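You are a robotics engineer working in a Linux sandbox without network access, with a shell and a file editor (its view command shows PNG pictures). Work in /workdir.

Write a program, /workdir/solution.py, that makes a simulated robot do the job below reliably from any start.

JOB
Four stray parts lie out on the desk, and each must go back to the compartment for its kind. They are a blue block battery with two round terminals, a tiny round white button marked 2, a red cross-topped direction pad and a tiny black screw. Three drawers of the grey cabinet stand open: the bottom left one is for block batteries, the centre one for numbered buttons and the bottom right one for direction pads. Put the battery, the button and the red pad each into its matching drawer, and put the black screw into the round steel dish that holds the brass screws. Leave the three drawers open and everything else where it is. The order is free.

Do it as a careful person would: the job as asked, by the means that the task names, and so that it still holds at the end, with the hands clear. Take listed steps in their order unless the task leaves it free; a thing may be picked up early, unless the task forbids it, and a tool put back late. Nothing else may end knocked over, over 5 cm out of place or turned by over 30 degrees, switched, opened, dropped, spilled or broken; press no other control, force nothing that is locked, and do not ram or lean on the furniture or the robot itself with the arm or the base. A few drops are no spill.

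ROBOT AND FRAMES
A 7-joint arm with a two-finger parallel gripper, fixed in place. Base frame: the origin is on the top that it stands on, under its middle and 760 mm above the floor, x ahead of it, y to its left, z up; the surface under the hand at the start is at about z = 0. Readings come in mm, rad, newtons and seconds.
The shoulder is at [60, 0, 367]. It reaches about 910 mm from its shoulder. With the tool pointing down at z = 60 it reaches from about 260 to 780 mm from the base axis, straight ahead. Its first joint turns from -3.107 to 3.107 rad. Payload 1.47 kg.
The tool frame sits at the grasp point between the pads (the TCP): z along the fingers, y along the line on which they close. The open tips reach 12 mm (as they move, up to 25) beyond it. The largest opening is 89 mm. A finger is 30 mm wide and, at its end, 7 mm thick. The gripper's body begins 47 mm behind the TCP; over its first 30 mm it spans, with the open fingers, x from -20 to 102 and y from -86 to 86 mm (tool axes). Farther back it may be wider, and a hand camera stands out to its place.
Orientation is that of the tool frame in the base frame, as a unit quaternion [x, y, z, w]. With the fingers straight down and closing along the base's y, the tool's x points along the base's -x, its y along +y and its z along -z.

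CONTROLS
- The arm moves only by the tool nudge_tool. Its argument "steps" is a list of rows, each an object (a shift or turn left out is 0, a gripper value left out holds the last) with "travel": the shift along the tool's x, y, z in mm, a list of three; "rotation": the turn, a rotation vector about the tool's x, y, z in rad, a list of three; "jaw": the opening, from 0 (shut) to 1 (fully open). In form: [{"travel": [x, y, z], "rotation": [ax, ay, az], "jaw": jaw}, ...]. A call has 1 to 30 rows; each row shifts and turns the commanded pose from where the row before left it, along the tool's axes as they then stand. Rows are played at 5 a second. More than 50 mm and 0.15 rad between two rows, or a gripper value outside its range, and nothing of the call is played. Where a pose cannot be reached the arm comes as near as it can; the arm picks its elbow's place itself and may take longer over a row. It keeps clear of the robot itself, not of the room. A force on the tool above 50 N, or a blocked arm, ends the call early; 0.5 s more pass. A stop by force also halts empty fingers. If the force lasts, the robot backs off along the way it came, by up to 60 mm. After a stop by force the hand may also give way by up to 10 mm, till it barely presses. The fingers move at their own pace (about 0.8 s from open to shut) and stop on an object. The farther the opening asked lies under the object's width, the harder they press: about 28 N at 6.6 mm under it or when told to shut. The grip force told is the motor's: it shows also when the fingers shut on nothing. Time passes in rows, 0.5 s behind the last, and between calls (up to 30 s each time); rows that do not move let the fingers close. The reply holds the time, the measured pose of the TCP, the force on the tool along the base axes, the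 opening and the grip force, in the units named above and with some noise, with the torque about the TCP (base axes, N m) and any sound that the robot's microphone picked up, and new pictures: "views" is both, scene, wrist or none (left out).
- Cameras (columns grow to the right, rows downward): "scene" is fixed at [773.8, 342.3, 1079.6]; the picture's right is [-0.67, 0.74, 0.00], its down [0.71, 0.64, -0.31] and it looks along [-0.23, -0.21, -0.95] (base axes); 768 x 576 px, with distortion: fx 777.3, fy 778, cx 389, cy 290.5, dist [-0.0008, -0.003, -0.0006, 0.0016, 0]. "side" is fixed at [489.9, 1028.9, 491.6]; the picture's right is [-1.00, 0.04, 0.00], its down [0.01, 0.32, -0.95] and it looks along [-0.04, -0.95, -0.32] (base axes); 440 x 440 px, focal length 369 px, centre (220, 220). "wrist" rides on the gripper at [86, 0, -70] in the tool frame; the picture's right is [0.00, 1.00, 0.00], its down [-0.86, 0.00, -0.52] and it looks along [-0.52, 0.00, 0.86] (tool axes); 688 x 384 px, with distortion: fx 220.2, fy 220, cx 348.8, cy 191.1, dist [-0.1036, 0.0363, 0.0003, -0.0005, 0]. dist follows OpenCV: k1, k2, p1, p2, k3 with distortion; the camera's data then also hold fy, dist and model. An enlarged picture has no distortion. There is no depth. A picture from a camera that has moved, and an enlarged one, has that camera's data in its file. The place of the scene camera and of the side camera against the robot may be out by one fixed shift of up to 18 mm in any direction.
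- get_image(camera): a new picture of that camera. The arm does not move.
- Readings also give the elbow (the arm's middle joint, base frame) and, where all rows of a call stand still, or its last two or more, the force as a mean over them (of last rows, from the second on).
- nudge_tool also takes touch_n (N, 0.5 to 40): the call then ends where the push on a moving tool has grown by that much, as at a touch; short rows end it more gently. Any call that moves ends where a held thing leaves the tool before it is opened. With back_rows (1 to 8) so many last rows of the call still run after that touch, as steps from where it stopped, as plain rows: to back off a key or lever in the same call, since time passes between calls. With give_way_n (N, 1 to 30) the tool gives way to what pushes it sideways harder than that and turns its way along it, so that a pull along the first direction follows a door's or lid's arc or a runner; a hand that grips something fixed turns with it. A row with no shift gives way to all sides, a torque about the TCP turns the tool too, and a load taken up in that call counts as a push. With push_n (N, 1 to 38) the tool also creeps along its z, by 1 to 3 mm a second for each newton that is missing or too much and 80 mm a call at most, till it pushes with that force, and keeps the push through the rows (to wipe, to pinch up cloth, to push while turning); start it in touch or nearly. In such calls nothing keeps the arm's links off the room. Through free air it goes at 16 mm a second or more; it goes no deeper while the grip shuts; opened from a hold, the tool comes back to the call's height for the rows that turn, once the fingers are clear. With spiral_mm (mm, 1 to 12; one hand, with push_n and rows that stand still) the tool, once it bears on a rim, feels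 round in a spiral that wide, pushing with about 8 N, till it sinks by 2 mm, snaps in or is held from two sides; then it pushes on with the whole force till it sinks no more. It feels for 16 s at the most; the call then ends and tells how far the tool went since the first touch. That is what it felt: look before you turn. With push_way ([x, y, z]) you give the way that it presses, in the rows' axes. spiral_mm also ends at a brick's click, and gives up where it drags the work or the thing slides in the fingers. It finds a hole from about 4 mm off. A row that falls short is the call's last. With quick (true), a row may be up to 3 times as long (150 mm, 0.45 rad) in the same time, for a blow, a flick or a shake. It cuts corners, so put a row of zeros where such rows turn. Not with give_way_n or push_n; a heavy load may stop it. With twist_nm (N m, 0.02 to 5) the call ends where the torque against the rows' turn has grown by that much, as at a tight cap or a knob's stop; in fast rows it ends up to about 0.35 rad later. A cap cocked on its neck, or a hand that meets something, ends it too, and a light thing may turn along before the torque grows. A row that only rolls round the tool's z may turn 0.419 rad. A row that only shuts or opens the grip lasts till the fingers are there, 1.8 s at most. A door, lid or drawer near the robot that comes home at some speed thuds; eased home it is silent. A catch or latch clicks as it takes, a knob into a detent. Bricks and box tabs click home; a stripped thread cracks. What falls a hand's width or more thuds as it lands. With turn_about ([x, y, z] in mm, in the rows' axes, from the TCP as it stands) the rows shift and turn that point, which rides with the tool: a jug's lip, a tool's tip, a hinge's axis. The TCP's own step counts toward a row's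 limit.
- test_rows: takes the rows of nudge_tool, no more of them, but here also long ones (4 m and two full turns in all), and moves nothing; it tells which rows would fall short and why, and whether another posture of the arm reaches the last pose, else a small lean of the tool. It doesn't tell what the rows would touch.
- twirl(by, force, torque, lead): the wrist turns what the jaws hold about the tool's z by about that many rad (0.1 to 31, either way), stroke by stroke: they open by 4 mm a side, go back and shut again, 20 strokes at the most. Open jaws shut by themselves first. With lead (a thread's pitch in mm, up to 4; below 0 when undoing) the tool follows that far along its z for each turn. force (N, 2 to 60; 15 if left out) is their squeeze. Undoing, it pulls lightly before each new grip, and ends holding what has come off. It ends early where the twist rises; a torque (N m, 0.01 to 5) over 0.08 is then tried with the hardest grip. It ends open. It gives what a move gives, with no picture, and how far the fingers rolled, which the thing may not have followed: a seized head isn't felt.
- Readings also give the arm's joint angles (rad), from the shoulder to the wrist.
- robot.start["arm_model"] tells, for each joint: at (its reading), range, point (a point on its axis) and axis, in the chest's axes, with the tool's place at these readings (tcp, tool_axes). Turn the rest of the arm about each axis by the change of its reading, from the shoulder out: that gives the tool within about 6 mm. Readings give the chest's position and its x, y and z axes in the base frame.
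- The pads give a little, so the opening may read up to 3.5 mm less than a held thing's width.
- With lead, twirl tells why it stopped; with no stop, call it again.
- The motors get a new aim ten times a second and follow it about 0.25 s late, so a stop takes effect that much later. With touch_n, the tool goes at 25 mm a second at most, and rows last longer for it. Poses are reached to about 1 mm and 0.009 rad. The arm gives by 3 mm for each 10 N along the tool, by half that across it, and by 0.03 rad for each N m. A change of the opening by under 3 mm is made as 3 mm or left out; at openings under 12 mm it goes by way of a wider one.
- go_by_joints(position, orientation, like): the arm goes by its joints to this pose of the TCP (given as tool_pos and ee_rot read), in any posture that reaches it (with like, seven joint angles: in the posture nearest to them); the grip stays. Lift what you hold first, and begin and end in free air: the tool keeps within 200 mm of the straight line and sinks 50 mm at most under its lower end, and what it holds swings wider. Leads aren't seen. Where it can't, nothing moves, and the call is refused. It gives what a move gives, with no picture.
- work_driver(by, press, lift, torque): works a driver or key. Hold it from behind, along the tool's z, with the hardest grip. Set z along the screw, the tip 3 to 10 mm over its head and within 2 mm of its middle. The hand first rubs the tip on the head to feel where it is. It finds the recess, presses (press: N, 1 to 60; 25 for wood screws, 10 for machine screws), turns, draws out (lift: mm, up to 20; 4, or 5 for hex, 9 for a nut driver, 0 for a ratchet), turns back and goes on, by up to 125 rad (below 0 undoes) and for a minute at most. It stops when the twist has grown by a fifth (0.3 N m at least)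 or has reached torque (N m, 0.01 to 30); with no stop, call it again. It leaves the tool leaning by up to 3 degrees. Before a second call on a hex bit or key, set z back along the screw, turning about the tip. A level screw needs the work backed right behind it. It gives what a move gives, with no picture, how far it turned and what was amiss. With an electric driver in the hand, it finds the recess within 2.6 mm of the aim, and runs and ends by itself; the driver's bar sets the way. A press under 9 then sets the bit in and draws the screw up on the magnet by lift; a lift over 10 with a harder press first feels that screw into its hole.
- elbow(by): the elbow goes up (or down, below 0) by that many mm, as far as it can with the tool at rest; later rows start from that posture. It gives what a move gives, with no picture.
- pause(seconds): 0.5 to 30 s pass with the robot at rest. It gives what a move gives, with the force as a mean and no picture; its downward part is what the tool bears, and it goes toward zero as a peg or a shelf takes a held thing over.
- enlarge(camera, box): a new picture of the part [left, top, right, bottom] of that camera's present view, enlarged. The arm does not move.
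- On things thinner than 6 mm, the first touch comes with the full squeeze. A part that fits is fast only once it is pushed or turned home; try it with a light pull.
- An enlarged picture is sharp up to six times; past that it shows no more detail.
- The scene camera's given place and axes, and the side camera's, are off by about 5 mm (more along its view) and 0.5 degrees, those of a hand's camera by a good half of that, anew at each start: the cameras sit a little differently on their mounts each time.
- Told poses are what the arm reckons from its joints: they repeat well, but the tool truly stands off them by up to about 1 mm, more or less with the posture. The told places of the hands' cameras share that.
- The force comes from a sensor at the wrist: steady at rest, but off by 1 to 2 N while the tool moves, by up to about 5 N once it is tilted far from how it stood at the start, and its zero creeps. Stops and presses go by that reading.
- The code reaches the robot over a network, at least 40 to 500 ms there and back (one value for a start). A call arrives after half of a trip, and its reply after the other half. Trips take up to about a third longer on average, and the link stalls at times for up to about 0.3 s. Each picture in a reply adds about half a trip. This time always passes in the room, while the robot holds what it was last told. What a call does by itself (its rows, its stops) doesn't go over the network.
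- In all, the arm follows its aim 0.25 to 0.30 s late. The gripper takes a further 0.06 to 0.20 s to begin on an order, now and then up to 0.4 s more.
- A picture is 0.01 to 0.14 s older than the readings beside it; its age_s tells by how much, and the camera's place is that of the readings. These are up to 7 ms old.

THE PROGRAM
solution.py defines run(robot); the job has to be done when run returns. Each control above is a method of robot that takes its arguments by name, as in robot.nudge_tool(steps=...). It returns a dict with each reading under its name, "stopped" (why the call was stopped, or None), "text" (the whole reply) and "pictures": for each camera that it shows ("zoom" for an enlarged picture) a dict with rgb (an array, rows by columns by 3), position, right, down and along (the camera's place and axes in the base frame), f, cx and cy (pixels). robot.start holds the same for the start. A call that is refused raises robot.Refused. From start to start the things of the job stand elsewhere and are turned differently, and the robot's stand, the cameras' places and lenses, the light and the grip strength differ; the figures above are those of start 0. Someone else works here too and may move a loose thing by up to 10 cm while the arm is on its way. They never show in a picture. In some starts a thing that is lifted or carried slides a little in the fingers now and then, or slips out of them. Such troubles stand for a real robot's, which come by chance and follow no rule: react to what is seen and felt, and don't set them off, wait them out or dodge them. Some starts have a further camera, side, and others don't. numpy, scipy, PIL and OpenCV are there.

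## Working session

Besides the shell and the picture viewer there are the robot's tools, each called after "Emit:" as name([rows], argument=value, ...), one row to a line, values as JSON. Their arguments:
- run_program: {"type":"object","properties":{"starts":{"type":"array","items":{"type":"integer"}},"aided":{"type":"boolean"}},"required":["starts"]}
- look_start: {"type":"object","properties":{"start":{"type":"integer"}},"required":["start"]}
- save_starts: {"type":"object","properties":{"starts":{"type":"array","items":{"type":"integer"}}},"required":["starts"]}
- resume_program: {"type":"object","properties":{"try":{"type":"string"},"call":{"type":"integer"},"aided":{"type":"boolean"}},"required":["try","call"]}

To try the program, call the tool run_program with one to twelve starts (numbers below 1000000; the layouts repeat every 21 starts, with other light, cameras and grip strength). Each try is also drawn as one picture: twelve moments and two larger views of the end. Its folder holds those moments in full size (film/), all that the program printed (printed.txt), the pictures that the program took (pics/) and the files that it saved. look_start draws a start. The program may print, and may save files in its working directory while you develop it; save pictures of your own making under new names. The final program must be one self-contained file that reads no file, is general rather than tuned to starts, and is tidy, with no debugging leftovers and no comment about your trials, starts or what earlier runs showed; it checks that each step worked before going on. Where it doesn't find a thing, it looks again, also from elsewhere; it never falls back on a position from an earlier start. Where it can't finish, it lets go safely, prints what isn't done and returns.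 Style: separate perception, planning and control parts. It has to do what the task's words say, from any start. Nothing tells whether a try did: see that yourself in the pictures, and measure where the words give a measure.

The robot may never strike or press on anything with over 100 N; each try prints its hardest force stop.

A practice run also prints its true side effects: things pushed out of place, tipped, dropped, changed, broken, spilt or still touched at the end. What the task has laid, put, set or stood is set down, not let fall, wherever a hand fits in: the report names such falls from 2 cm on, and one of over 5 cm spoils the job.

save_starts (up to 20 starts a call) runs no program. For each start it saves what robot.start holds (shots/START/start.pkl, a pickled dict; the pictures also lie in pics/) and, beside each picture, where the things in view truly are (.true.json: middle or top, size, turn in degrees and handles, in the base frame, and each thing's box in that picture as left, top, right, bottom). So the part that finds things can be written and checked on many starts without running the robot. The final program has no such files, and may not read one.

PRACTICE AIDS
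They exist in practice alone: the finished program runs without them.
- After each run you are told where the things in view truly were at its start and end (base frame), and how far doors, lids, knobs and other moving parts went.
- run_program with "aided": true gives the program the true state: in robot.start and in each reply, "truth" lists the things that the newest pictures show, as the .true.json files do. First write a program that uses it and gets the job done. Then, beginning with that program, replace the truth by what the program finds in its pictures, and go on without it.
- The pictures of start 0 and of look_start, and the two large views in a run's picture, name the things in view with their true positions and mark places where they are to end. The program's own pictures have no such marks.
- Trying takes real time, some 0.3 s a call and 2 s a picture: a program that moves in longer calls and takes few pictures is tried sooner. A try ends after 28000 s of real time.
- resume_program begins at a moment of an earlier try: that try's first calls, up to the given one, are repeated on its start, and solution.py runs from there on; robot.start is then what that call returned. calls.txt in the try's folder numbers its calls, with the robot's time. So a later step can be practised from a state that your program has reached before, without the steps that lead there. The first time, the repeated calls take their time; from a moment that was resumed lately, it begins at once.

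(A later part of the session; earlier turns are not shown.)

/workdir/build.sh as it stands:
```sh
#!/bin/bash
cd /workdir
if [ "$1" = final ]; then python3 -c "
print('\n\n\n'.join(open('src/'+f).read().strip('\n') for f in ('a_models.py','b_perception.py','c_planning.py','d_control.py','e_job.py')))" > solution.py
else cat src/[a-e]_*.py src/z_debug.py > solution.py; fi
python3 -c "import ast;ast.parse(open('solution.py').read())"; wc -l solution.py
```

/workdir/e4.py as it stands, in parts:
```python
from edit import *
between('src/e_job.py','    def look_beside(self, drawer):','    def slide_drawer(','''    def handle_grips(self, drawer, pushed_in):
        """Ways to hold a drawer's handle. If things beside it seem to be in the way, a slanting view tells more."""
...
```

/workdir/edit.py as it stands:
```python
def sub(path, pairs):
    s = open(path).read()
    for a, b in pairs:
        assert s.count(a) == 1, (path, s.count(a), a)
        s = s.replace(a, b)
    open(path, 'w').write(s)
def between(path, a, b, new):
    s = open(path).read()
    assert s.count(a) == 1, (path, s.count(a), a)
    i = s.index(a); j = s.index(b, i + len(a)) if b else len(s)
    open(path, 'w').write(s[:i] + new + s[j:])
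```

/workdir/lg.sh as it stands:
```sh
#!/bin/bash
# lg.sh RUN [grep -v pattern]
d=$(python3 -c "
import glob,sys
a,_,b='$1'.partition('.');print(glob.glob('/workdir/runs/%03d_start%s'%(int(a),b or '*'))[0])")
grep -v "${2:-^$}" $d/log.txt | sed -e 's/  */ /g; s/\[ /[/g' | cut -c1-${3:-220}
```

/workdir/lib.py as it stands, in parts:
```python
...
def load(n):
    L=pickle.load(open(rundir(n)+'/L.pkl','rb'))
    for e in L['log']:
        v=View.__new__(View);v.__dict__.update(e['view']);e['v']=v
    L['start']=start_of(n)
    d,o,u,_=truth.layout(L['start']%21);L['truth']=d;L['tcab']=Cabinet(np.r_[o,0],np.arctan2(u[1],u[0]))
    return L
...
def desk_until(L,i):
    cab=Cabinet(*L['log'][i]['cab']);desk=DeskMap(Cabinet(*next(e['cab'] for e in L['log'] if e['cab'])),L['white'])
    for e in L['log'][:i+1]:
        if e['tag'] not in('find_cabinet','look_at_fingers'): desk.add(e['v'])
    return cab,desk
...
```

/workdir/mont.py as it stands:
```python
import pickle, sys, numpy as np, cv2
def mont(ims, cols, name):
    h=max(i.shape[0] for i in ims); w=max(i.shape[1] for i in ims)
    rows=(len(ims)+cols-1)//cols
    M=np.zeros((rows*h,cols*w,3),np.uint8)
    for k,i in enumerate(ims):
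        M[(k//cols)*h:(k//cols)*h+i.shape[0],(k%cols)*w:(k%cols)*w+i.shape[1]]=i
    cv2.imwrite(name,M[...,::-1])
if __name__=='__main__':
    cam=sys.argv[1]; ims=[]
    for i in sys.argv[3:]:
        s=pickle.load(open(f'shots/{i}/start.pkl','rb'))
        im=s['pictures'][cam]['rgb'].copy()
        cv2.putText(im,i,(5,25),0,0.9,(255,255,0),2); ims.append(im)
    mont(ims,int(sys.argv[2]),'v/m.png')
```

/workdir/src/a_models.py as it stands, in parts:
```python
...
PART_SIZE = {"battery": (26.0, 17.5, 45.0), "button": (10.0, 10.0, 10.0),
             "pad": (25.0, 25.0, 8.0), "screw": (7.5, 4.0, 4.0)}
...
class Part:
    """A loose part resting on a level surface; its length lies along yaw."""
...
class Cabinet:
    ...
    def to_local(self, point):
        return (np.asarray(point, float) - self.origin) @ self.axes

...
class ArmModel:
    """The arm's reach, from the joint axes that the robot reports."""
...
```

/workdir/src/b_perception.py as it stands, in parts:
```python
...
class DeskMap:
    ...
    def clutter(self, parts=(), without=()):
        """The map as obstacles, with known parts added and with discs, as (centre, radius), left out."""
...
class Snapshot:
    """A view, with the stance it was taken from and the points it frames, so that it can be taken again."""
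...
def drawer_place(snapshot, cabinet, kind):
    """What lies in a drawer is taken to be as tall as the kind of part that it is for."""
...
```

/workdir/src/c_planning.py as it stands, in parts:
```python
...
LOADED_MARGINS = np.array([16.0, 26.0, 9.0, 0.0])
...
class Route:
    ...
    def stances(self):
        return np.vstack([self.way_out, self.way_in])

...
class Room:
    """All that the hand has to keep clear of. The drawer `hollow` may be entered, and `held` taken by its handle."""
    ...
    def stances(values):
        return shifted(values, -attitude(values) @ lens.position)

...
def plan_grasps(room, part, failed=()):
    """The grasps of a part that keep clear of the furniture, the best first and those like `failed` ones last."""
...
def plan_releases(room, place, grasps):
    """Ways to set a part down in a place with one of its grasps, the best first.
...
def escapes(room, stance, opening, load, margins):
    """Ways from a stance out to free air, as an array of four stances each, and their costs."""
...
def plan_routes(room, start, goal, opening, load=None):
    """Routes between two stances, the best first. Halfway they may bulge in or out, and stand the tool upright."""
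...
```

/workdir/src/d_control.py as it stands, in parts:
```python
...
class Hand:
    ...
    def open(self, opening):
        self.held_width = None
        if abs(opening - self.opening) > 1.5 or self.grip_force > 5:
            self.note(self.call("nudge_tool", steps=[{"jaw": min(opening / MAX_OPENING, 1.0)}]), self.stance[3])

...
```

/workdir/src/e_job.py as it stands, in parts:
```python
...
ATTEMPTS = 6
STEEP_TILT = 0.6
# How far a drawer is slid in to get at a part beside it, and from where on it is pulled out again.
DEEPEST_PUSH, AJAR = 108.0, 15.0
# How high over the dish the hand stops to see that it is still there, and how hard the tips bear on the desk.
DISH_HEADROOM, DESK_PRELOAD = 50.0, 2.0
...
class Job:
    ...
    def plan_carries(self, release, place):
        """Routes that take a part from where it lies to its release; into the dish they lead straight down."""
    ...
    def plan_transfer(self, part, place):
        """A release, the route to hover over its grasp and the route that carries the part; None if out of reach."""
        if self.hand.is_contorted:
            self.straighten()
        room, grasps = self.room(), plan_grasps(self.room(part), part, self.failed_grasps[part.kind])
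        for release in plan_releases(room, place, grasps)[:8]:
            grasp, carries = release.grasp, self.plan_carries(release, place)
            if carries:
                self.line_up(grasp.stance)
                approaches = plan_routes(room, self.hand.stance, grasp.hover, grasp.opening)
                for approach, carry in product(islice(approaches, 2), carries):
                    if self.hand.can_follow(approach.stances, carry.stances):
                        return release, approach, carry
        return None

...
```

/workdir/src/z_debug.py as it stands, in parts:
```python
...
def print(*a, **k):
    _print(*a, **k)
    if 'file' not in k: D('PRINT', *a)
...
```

Emit:
resume_program(try="runs/025_start79", call=105)

```text
start 79: the program ran to its end; ended at 483 s after 101 calls; force stops 0; side effects: none; picture: runs/027_start79/film.png
truly, at the start (base frame, mm): block battery middle [258.0, 455.0, 24.0], turned 55.0 degrees; bottom left spares cabinet drawer inside top [472.0, 401.0, 12.0], turned -90.0 degrees; face button middle [203.0, 104.0, 5.0], turned -158.0 degrees; middle middle spares cabinet drawer inside top [472.0, 285.0, 89.0], turned -90.0 degrees; red direction pad middle [254.0, 115.0, 4.0], turned 170.0 degrees; bottom right spares cabinet drawer inside top [472.0, 169.0, 12.0], turned -90.0 degrees; screw dish middle [114.0, -232.0, 12.0], turned -15.0 degrees; open ink pad middle [80.0, 420.0, 6.0], turned -90.0 degrees; rubber stamp middle [-20.0, 440.0, 39.0], turned -90.0 degrees
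truly, at the end (base frame, mm): block battery middle [434.0, 378.0, 36.0], turned -90.0 degrees; bottom left spares cabinet drawer inside top [472.0, 401.0, 12.0], turned -90.0 degrees; face button middle [470.0, 283.0, 94.0], turned 8.0 degrees; middle middle spares cabinet drawer inside top [472.0, 285.0, 89.0], turned -90.0 degrees; red direction pad middle [254.0, 115.0, 4.0], turned 170.0 degrees; bottom right spares cabinet drawer inside top [472.0, 169.0, 12.0], turned -90.0 degrees; screw dish middle [114.0, -232.0, 12.0], turned -15.0 degrees; face button middle [432.0, 307.0, 94.0], turned -90.0 degrees; middle middle spares cabinet drawer middle [470.0, 285.0, 107.0], slid to 120.0 (shut 0.0, open 125.0); face button middle [472.0, 307.0, 94.0], turned -90.0 degrees; spare pouch cell middle [552.0, 285.0, 169.0], turned -90.0 degrees; face button middle [472.0, 263.0, 94.0], turned -90.0 degrees; spare grey-faced rumble motor middle [562.0, 421.0, 176.0], turned -90.0 degrees; top left spares cabinet drawer middle [590.0, 401.0, 184.0], slid to 0.0 (shut 0.0, open 125.0); top middle spares cabinet drawer middle [590.0, 285.0, 184.0], slid to 0.0 (shut 0.0, open 125.0); block battery middle [432.0, 423.0, 36.0], turned -90.0 degrees
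truly, parts that move: middle middle spares cabinet drawer slides from 0 (shut) to 125 (open) mm: 120 at the start, 120 to 120 on the way, 120 at the end; bottom left spares cabinet drawer slides from 0 (shut) to 125 (open) mm: 120 at the start, 120 to 120 on the way, 120 at the end; top right spares cabinet drawer slides from 0 (shut) to 125 (open) mm: 0 at the start, 0 to 0 on the way, 0 at the end; top middle spares cabinet drawer slides from 0 (shut) to 125 (open) mm: 0 at the start, 0 to 0 on the way, 0 at the end; middle right spares cabinet drawer slides from 0 (shut) to 125 (open) mm: 0 at the start, 0 to 0 on the way, 0 at the end; bottom right spares cabinet drawer slides from 0 (shut) to 125 (open) mm: 120 at the start, 120 to 120 on the way, 120 at the end; top left spares cabinet drawer slides from 0 (shut) to 125 (open) mm: 0 at the start, 0 to 0 on the way, 0 at the end; isopropyl alcohol spray trigger turns from 0 (shut) to 20 (open) degrees: -0 at the start, -0 to -0 on the way, -0 at the end
button: put away
all four parts are put away
cpu 30
```

```bash
cd /workdir && for s in 42 53; do ./lg.sh 25.$s 'xxxx' 260 | awk '/plan_transfer/{p=1} /PRINT battery: put/{p=0} p' | head -32; echo; done
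```

```text
 plan_transfer [Rel(b11 o0 w 26 gtilt 60 gcost 14 at [57. -102. 61.] [-177. 1. 63.] drop 40 h 26 sink 17 cost 44), Route([[343, 224, 390], [294, -14, 104], [294, -14, 92]]), Route([[340, -46, 60], [340, -46, 92], [232, -78, 122], [124, -111, 153], [74, -111, 1
 #44 nudge 1 [343.3 223.7 389.9] w 42.0 F [-0.6 0.7 -0.2] q [1. -0.5 -0.9 2.5 0.7 1.1 -1.9] 
 #45 nudge 17 [292.9 -14.6 105.6] w 42.0 F [-0.6 0.6 -0.2] q [0.8 1.1 -0.7 1.6 1.8 1.5 -2.4] 
 #46 nudge 3 [293.8 -13.6 92.2] w 42.0 F [-0.6 0.6 0.1] q [0.8 1.1 -0.7 1.6 1.8 1.5 -2.4] 
LOOK 12 look_again f 687 eye [276. -5. 204.] [101. -0. 60.]
 find_parts [Part(battery [571.4 399.2] yaw 10 h 45 q 1.00)] 0.2s
 look_again Part(battery [571.4 399.2] yaw 10 h 45 q 1.00) 0.3s
 #48 nudge 10 4.0 [337. -42.5 63.5] w 42.0 F [-0.7 0.4 -0.2] q [0.8 1.2 -0.7 1.5 1.8 1.4 -2.4] 
 #49 nudge 7 2.5 [342.4 -45.9 60.3] w 42.0 F [-0.4 0.6 -0.1] q [0.8 1.2 -0.6 1.5 1.9 1.4 -2.4] 
 #50 nudge 1 [342.1 -45.9 59.9] w 26.4 F [-0.5 0.5 0.1] q [0.8 1.2 -0.6 1.5 1.9 1.4 -2.4] 
 #51 nudge 5 [342.5 -46.2 92.7] w 26.4 F [-0.7 0.7 -0.7] q [0.8 1.1 -0.7 1.6 1.8 1.4 -2.4] 
 #52 nudge 25 [288.2 -61.9 106.7] w 26.4 F [-0.7 0.2 0. ] q [1.2 1. -0.9 1.6 1.6 0.9 -1.6] 
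 #53 nudge 25 [234. -78.1 122.8] w 26.4 F [-0.2 0.6 0.1] q [0.9 1.3 -1.1 0.9 1.1 1.4 -0.4] 
 #54 nudge 26 [178.9 -95. 137.6] w 26.4 F [-0.4 -0.7 -0.1] q [1.3 1.4 -1.2 1.4 1.3 0.7 0.1] 
 #55 nudge 26 [124.4 -110.2 152.5] w 26.4 F [0.3 -1.9 -0.4] q [1.1 1.8 -1.7 0.9 0.8 1. 1.4] 
 #56 nudge 9 3.5 [73.3 -110.9 153.4] w 26.4 F [0.1 -1.8 -0.2] q [0.9 1.8 -1.7 0.7 0.7 1. 1.4] 
 #57 nudge 10 3.5 [68. -100.8 96.9] w 26.4 F [0. -1.8 -0.3] q [0.9 1.9 -1.7 0.6 0.7 0.9 1.5] 
 #58 nudge 17 2.5 [68.1 -101. 87.7] w 26.4 F [0.6 -2. 0.3] q [0.8 1.9 -1.7 0.6 0.7 0.9 1.5] stopped in row 12: the force on the tool changed by as much as was asked; the commanded po 
 #59 nudge 6 [69.2 -101.4 89.5] w 26.4 F [0.4 -2.2 -0.4] q [0.8 1.9 -1.7 0.6 0.7 0.9 1.5] 
 #60 nudge 1 [69.4 -101. 89.9] w 32.4 F [0. -2. 0.2] q [0.8 1.9 -1.7 0.6 0.7 1. 1.5] 
 #61 nudge 3 [67.2 -100.9 97.8] w 32.4 F [0. -2. 0.6] q [0.9 1.9 -1.7 0.6 0.7 0.9 1.5] 
 #62 nudge 6 [75.3 -111.3 152.6] w 32.4 F [0.5 -2.1 0. ] q [0.9 1.8 -1.7 0.7 0.7 1. 1.4] 
 #63 nudge 6 [123.9 -111.1 151.6] w 32.4 F [0.2 -2.2 0.2] q [1.1 1.8 -1.6 0.8 0.7 1. 1.4] 
 #64 nudge 10 [244.3 -111.4 167.4] w 32.4 F [0. -2.1 0. ] q [1.3 1.8 -1.7 0.9 0.7 1.1 1.4] 
 #65 nudge 1 [244. -111.3 167.3] w 88.8 F [0. -2.2 0. ] q [1.3 1.8 -1.7 0.9 0.7 1.1 1.4] 
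 #67 nudge 18 [343.8 223.6 389.6] w 88.8 F [0.1 0.3 0.2] q [1.2 -0.4 -0.6 2.2 -0.2 1.3 1.5] 
 #68 go_by 0 [342.9 223.5 390.2] w 88.8 F [0.2 0. 0.3] q [0.6 -0.3 -0.1 2.2 -0. 1.3 0. ] 
 straighten None 0.7s
 #70 nudge 19 [60.3 -47.4 194.4] w 88.8 F [-0.2 -0.4 0.3] q [0.3 1. -0.1 1. 0.1 1. -0.2] 
LOOK 13 retake f 394 eye [30. -113. 283.] [21. -2. 12.]
 measure_push 0.00 0.1s
 newcomer_area 1190.81 0.0s

 plan_transfer [Rel(b11 o0 w 18 gtilt 65 gcost 18 at [54. -97. 59.] [-176. 2. 68.] drop 39 h 24 sink 15 cost 52), Route([[357, 226, 390], [314, 154, 141], [326, 154, 86]]), Route([[277, 188, 59], [277, 188, 91], [248, 124, 91], [142, -13, 213], [65, -95, 335],
 #46 nudge 1 [357. 226. 389.9] w 34.1 F [-0.4 -0.3 -0.3] q [-1.3 0.3 0.8 1.9 -0.8 2. 2.5] 
 #47 nudge 12 [312.9 155.5 140.5] w 34.1 F [-0.1 -0.2 -0.1] q [-1.2 0.9 0.6 1.6 -1.1 1.8 2.8] 
 #48 nudge 5 [326.3 154. 86.6] w 34.1 F [-0.2 -0.3 -0.3] q [-1.1 1. 0.5 1.6 -1.1 1.8 2.9] 
LOOK 13 look_again f 690 eye [347. 140. 195.] [-170. -0. 65.]
 find_parts [Part(battery [202.3 -421.8] yaw 10 h 45 q 1.00)] 0.3s
 look_again Part(battery [202.3 -421.8] yaw 10 h 45 q 1.00) 0.3s
 #50 nudge 10 4.0 [280.4 182.9 61.9] w 34.1 F [-0.4 -0.1 0. ] q [-1.2 1. 0.5 1.7 -1.2 1.7 2.9] 
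 #51 nudge 7 2.5 [275.7 187.2 58.7] w 34.1 F [-0.6 -0.2 -0.4] q [-1.2 1. 0.5 1.7 -1.2 1.7 2.9] 
 #52 nudge 1 [275.8 187.2 58.7] w 17.7 F [-0.4 -0.3 -0.2] q [-1.2 1. 0.5 1.7 -1.2 1.7 2.9] 
 #53 nudge 5 [275.9 186.7 90.7] w 17.7 F [-0.4 -0.3 -0.6] q [-1.2 0.9 0.5 1.8 -1.2 1.7 2.9] 
 #54 nudge 7 [246.5 124.5 89.5] w 17.7 F [-0.4 -0.1 -0.8] q [-1.2 1.1 0.4 1.4 -1.2 1.7 2.7] 
 #55 nudge 16 [139.5 -13.3 213.2] w 17.7 F [-0.5 -0.1 -0.7] q [-1.2 1.1 0.4 1.1 -1.5 1.6 2.2] 
 #56 nudge 13 [65.1 -95.4 335.4] w 17.7 F [-0.3 -0.2 -0.7] q [-1.3 1. 0.4 0.9 -1.6 1.3 1.8] 
 #57 nudge 21 3.5 [63.4 -95.4 214.8] w 17.7 F [-0.7 -0.4 -0.3] q [-1.2 1.2 0.3 0.9 -1.7 1.2 2. ] 
 #58 nudge 21 3.5 [64.9 -94.4 95.4] w 17.7 F [-0.5 0.1 -0.7] q [-1.2 1.5 0.3 0.6 -1.7 1.1 2. ] 
 #59 nudge 16 2.5 [65.2 -95.4 87.1] w 17.7 F [-0.1 -0.6 0. ] q [-1.2 1.6 0.3 0.6 -1.7 1.1 2. ] stopped in row 12: the force on the tool changed by as much as was asked; the commanded po 
 #60 nudge 6 [65.3 -94.8 88.8] w 17.7 F [-0.5 -0.3 -0.8] q [-1.2 1.5 0.3 0.6 -1.7 1.1 2. ] 
 #61 nudge 1 [65.2 -94.9 88.9] w 24.4 F [-0.4 -0.3 -0.4] q [-1.2 1.5 0.3 0.6 -1.7 1.1 2. ] 
 #62 nudge 3 [64.1 -94.9 95.3] w 24.4 F [-0.4 -0.1 -0.7] q [-1.2 1.5 0.3 0.6 -1.7 1.1 2. ] 
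 #63 nudge 18 [66.5 -96.1 334.7] w 24.4 F [-0.2 0. -0.5] q [-1.2 1. 0.3 0.9 -1.6 1.2 1.8] 
 #64 nudge 1 [66.3 -95.9 334.4] w 88.9 F [-0.4 -0.2 -0.7] q [-1.2 1. 0.3 0.9 -1.6 1.2 1.8] 
 #66 nudge 25 [74.9 -46.2 194.9] w 88.9 F [-0.2 -0.5 -0.3] q [-1.7 1.1 0.8 0.9 -0.9 1.1 0.4] 
LOOK 14 retake f 392 eye [43. -106. 282.] [-78. -3. 12.]
 measure_push -6.00 0.1s
 newcomer_area 999.56 0.1s
 plan_transfer [Rel(b19 o0 w 10 gtilt 0 gcost 0 at [40. 2. 108.] [2. -1. -7.] drop 14 h 13 sink 3 cost 11), Route([[300, 231, 127], [252, 157, 104], [252, 157, 92]]), Route([[252, 157, 27], [252, 157, 59], [221, 95, 59], [102, 4, 210], [52, 4, 210], [42, 3, 13
 #78 nudge 1 [299.8 231.4 126.9] w 26.0 F [-0.1 -0.3 -0.2] q [-1.2 0.2 0. 2.5 -0. 0.5 0.2] 
 #79 nudge 6 [251.6 157.8 104.8] w 26.0 F [-0.1 -0.4 -0.3] q [-1.3 0.4 0. 2.2 -0. 0.5 0.1] 
 #80 nudge 3 [252.3 157.2 92.3] w 26.0 F [0. -0.2 -0.1] q [-1.3 0.5 0. 2.2 -0. 0.5 0.1] 
LOOK 17 look_again f 1172 eye [208. 85. 162.] [-77. -0. 0.]
 find_parts [Part(button [216.4 -454.6] yaw 14 h 10 q 1.00)] 0.1s
```

```bash
cd /workdir && grep -h "plan_transfer" runs/02[2-5]_*/log.txt | grep -o "Route(\[\[[^R]*)\]" | python3 -c "
import sys,re,ast
for l in sys.stdin:
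    r=ast.literal_eval(l.strip()[6:-2]); z=[p[2] for p in r]
    print(max(z)-z[0], end=' ')
"; echo; for d in runs/02[0-5]_*; do grep -B3 -h "left the tool" $d/log.txt 2>/dev/null | grep '#' | cut -c1-60 | tr '\n' '|' | sed "s|^|$d |"; echo; done | grep .; cat > t51.py <<'E'
from lib import *
L=load('25.53')
st=pickle.load(open('/workdir/shots/11/start.pkl','rb')); arm=ArmModel(st)
cab,desk=desk_until(L,12)
print([(i,e['tag']) for i,e in enumerate(L['log'][:15])])
i=[i for i,e in enumerate(L['log']) if e['tag']=='look_into'][0]
e=L['log'][i]
place=drawer_place(Snapshot(e['v'],e['stance'],None),cab,'battery')
part=Part('battery',np.array([202.5,-421.8,22.5]),np.radians(10),PART_SIZE['battery'])
cl=desk.clutter([],[(part.centre,part.radius+5+7.5)])
room=Room(arm,cab,(cl,))
rel=plan_releases(room,place,plan_grasps(room,part))
for r in rel[:3]:
    print(r.cost,cab.to_local(r.stance[:3]),np.degrees(r.stance[3:]-[cab.yaw,0,0]),r.drop)
    rm=Room(arm,cab,(cl,place.contents),place.drawer)
    ways,costs=escapes(rm,r.stance,r.grasp.release_opening,r.grasp.load,LOADED_MARGINS)
    for w,c in list(zip(ways,costs))[:6]: print('   ',cab.to_local(w[:,:3]).round().tolist(),round(c))
    for ro in islice(plan_routes(rm,r.grasp.stance,r.stance,r.grasp.release_opening,r.grasp.load),3): print(cab.to_local(ro.stances[:,:3]).round().tolist())
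E
python3 t51.py
```

```text
94 181 111 72 98 95 176 100 130 98 184 90 72 99 33 122 168 93 92 72 72 94 182 88 72 95 170 90 90 72 72 100 182 99 132 95 111 181 107 72 98 168 168 99 72 70 71 90 90 170 117 72 96 181 111 71 99 182 98 84 73 56 34 34 111 170 93 69 71 72 72 93 181 168 118 72 88 87 181 181 88 72 276 183 182 99 72 73 95 168 93 72 96 168 170 96 72 100 176 111 130 
runs/020_start18     #339 nudge 8 2.5 [232.3  71.1  27.9] w 25.6 F [0.  1.3 0|    #340 nudge 1  [232.3  71.1  28. ] w 9.6 F [-0.1  1.4  0.|    #341 nudge 5  [232.8  71.1  59.8] w 9.6 F [-0.2  1.5  0.|    #342 nudge 21  [183.2  37.5 124.8] w 0.0 F [-0.1  1.5  0|
runs/020_start21     #53 nudge 1  [342.2 -43.6  61.2] w 26.2 F [0.5 0.4 1.2] |    #54 nudge 5  [342.6 -43.5  92.3] w 26.2 F [ 0.3  0.1 -0.|    #55 nudge 25  [285.9 -57.8 106.2] w 26.2 F [ 0.  -0.4 -0|    #56 nudge 25  [235.4 -69.5 117.8] w 0.0 F [ 0.  -0.2  0.|
runs/021_start5     #114 nudge 5  [205.1  44.   60. ] w 9.8 F [-0.6 -0.7  0.|    #115 nudge 20  [169.8  22.3 126.8] w 9.8 F [-0.3 -0.2  0|    #116 nudge 20  [132.7   2.2 195.4] w 9.8 F [ 0.1 -0.4 -0|    #117 nudge 17 3.5 [115.2   2.  195.6] w 0.0 F [ 0.1 -0.4|    #172 nudge 4  [198.1 121.3  60.4] w 23.0 F [ 0.5 -1.1  0|    #173 nudge 27  [172.3 124.4  81.2] w 23.0 F [ 0.3 -0.7  |    #174 nudge 27  [147.2 126.1 102. ] w 23.0 F [ 0.1 -0.7  |    #175 nudge 27  [143.8 126.8 105.6] w 0.0 F [-0.3 -0.4 -0|
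runs/022_start58     #60 nudge 1  [ 214.5 -167.    54.6] w 17.7 F [-0.1 -0.2 |    #61 nudge 5  [ 221.4 -156.9   87.8] w 17.7 F [-0.3  0.2 |    #62 nudge 28  [ 179.7 -125.9  120.5] w 17.7 F [-0.2  0.2|    #63 nudge 28  [ 160.7 -112.1  135.1] w 0.0 F [-0.4  0.2 |
runs/022_start7     #43 nudge 10 4.0 [ 183.4 -130.2   68.6] w 42.0 F [0.8 0.|    #44 nudge 8 2.5 [ 183.6 -129.8   60.9] w 42.0 F [0.3 0.5|    #45 nudge 1  [ 183.8 -130.5   61.4] w 26.4 F [0.  0.7 0.|    #46 nudge 5  [ 183.9 -130.5   93. ] w 0.0 F [ 0.1  0.6 -|    #159 nudge 8 2.5 [190.2 115.4  25.8] w 41.2 F [ 0.1 -0.1|    #160 nudge 1  [190.  115.3  26.1] w 24.4 F [ 0.3 -0.1  0|    #161 nudge 5  [190.8 115.4  58. ] w 24.4 F [-0.1  0.2  0|    #162 nudge 20  [182.3 115.5  66.3] w 0.0 F [-0.2  0.   0|
runs/022_start9     #178 nudge 1  [127.3 322.3  25. ] w 3.6 F [-0.6 -0.1  4.|    #179 nudge 5  [127.8 322.3  55.8] w 3.6 F [ 0.1 -0.1  0.|    #180 nudge 6  [176.8 322.   56.8] w 3.6 F [ 0.2 -0.3  0.|    #181 nudge 23  [226.8 301.2  76.3] w 0.0 F [0.  0.2 0.2]|
runs/023_start15     #50 nudge 1  [314.3 132.6  61.6] w 17.6 F [ 0.3  0.  -0.|    #51 nudge 5  [315.2 133.5  93.2] w 17.6 F [ 0.2  0.  -0.|    #52 nudge 7  [294.5  64.5  94.3] w 17.6 F [ 0.2 -0.1 -0.|    #53 nudge 14  [209.4 -22.2 116.9] w 0.0 F [-0.2 -0.4 -0.|
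runs/023_start34     #60 nudge 1  [60.9 13.8 47.7] w 30.4 F [-1.2  0.8  2.4] |    #61 nudge 8  [137.8  17.1  68.4] w 30.4 F [-1.1  0.8  0.|    #62 nudge 3  [138.4  16.8  80.4] w 30.4 F [-1.   0.9  1.|    #63 nudge 11  [208.4   4.1 101.8] w 0.0 F [-0.3 -0.1  1.|    #223 nudge 10 2.5 [121.2 316.3  26.4] w 19.5 F [0.4 0.  |    #224 nudge 6  [121.2 316.3  26.3] w 19.5 F [-0.7  0.6  6|    #225 nudge 1  [120.1 316.9  25.6] w 3.6 F [-1.3  1.   6.|    #226 nudge 6  [124.1 311.4  49.1] w 0.0 F [ 0.1 -0.3  0.|    #251 nudge 5  [122.8 320.3  58.9] w 3.6 F [0.2 0.3 0. ] |    #252 nudge 3  [121.6 320.2  72.4] w 3.6 F [0.3 0.1 0.1] |    #253 nudge 9  [222.1 319.7  72.8] w 3.6 F [0.3 0.3 0.3] |    #254 nudge 24  [252.4 304.7  82.2] w 0.0 F [-0.2  0.2  0|
runs/025_start42     #85 nudge 1  [251.4 211.   27.4] w 9.6 F [ 0.  -0.3  0.2|    #86 nudge 5  [251.3 211.3  59.3] w 9.6 F [-0.1  0.   0.2|    #87 nudge 7  [222.  147.5  59.5] w 9.6 F [-0.4 -0.4  0.3|    #88 nudge 22  [193.4 113.8  94.9] w 0.0 F [-0.4 -0.2  0.|
[(0, 'find_cabinet'), (1, 'find_cabinet'), (2, 'look_over'), (3, 'look_at_fingers'), (4, 'look_over'), (5, 'look_over'), (6, 'look_over'), (7, 'look_over'), (8, 'look_over'), (9, 'survey'), (10, 'look_into'), (11, 'look_over'), (12, 'inspect'), (13, 'look_again'), (14, 'retake')]
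48.75918837234496 [ 64.75 -95.72  96.43] [-176.62    3.55   69.01] 40.35537028678006
    [[65.0, -96.0, 96.0], [71.0, -106.0, 151.0], [71.0, -106.0, 151.0], [71.0, -106.0, 151.0]] 656
    [[65.0, -96.0, 96.0], [71.0, -106.0, 151.0], [71.0, -106.0, 183.0], [71.0, -106.0, 183.0]] 829
    [[65.0, -96.0, 96.0], [71.0, -106.0, 151.0], [71.0, -106.0, 151.0], [121.0, -106.0, 151.0]] 890
    [[65.0, -96.0, 96.0], [71.0, -106.0, 151.0], [71.0, -106.0, 211.0], [71.0, -106.0, 211.0]] 994
    [[65.0, -96.0, 96.0], [71.0, -106.0, 151.0], [71.0, -106.0, 151.0], [171.0, -106.0, 151.0]] 1110
    [[65.0, -96.0, 96.0], [71.0, -106.0, 151.0], [71.0, -106.0, 183.0], [121.0, -106.0, 183.0]] 1116
[[275.0, 186.0, 59.0], [275.0, 186.0, 91.0], [245.0, 122.0, 91.0], [170.0, -19.0, 121.0], [121.0, -106.0, 151.0], [71.0, -106.0, 151.0], [65.0, -96.0, 96.0]]
[[275.0, 186.0, 59.0], [275.0, 186.0, 91.0], [245.0, 122.0, 91.0], [121.0, -106.0, 151.0], [71.0, -106.0, 151.0], [65.0, -96.0, 96.0]]
[[275.0, 186.0, 59.0], [275.0, 186.0, 91.0], [185.0, 13.0, 121.0], [121.0, -106.0, 151.0], [71.0, -106.0, 151.0], [65.0, -96.0, 96.0]]
57.189567322471646 [  63.28 -104.64   97.27] [-172.51   -1.54   61.51] 39.320939222974744
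    [[63.0, -105.0, 97.0], [63.0, -105.0, 97.0], [63.0, -105.0, 177.0], [63.0, -105.0, 177.0]] 1139
    [[63.0, -105.0, 97.0], [63.0, -105.0, 97.0], [63.0, -105.0, 157.0], [113.0, -105.0, 157.0]] 1317
    [[63.0, -105.0, 97.0], [63.0, -105.0, 97.0], [63.0, -105.0, 217.0], [63.0, -105.0, 217.0]] 1375
    [[63.0, -105.0, 97.0], [63.0, -105.0, 97.0], [63.0, -105.0, 177.0], [113.0, -105.0, 177.0]] 1416
    [[63.0, -105.0, 97.0], [63.0, -105.0, 97.0], [63.0, -105.0, 157.0], [163.0, -105.0, 157.0]] 1523
    [[63.0, -105.0, 97.0], [63.0, -105.0, 97.0], [63.0, -105.0, 142.0], [163.0, -105.0, 142.0]] 1647
[[275.0, 186.0, 60.0], [275.0, 186.0, 92.0], [245.0, 122.0, 92.0], [166.0, -18.0, 125.0], [113.0, -105.0, 157.0], [63.0, -105.0, 157.0], [63.0, -105.0, 97.0]]
[[275.0, 186.0, 60.0], [275.0, 186.0, 92.0], [245.0, 122.0, 92.0], [113.0, -105.0, 157.0], [63.0, -105.0, 157.0], [63.0, -105.0, 97.0]]
[[275.0, 186.0, 60.0], [275.0, 186.0, 92.0], [181.0, 14.0, 125.0], [113.0, -105.0, 157.0], [63.0, -105.0, 157.0], [63.0, -105.0, 97.0]]
```

```bash
cd /workdir && python3 - <<'E'
from edit import sub
sub('src/e_job.py', [("""        for release in plan_releases(room, place, grasps)[:8]:
            grasp, carries = release.grasp, self.plan_carries(release, place)
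            if carries:
""","""        for ceiling, release in product((LOW_CARRY, np.inf), plan_releases(room, place, grasps)[:8]):
            grasp = release.grasp
            carries = [route for route in self.plan_carries(release, place)
                       if route.stances[:, 2].max() < release.stance[2] + ceiling]
            if carries:
"""),("""STEEP_TILT = 0.6
""","""STEEP_TILT = 0.6
# A part is carried no higher than this over where it is let go, unless there is no other way.
LOW_CARRY = 150.0
""")])
E
./build.sh
```

```text
2164 solution.py
```

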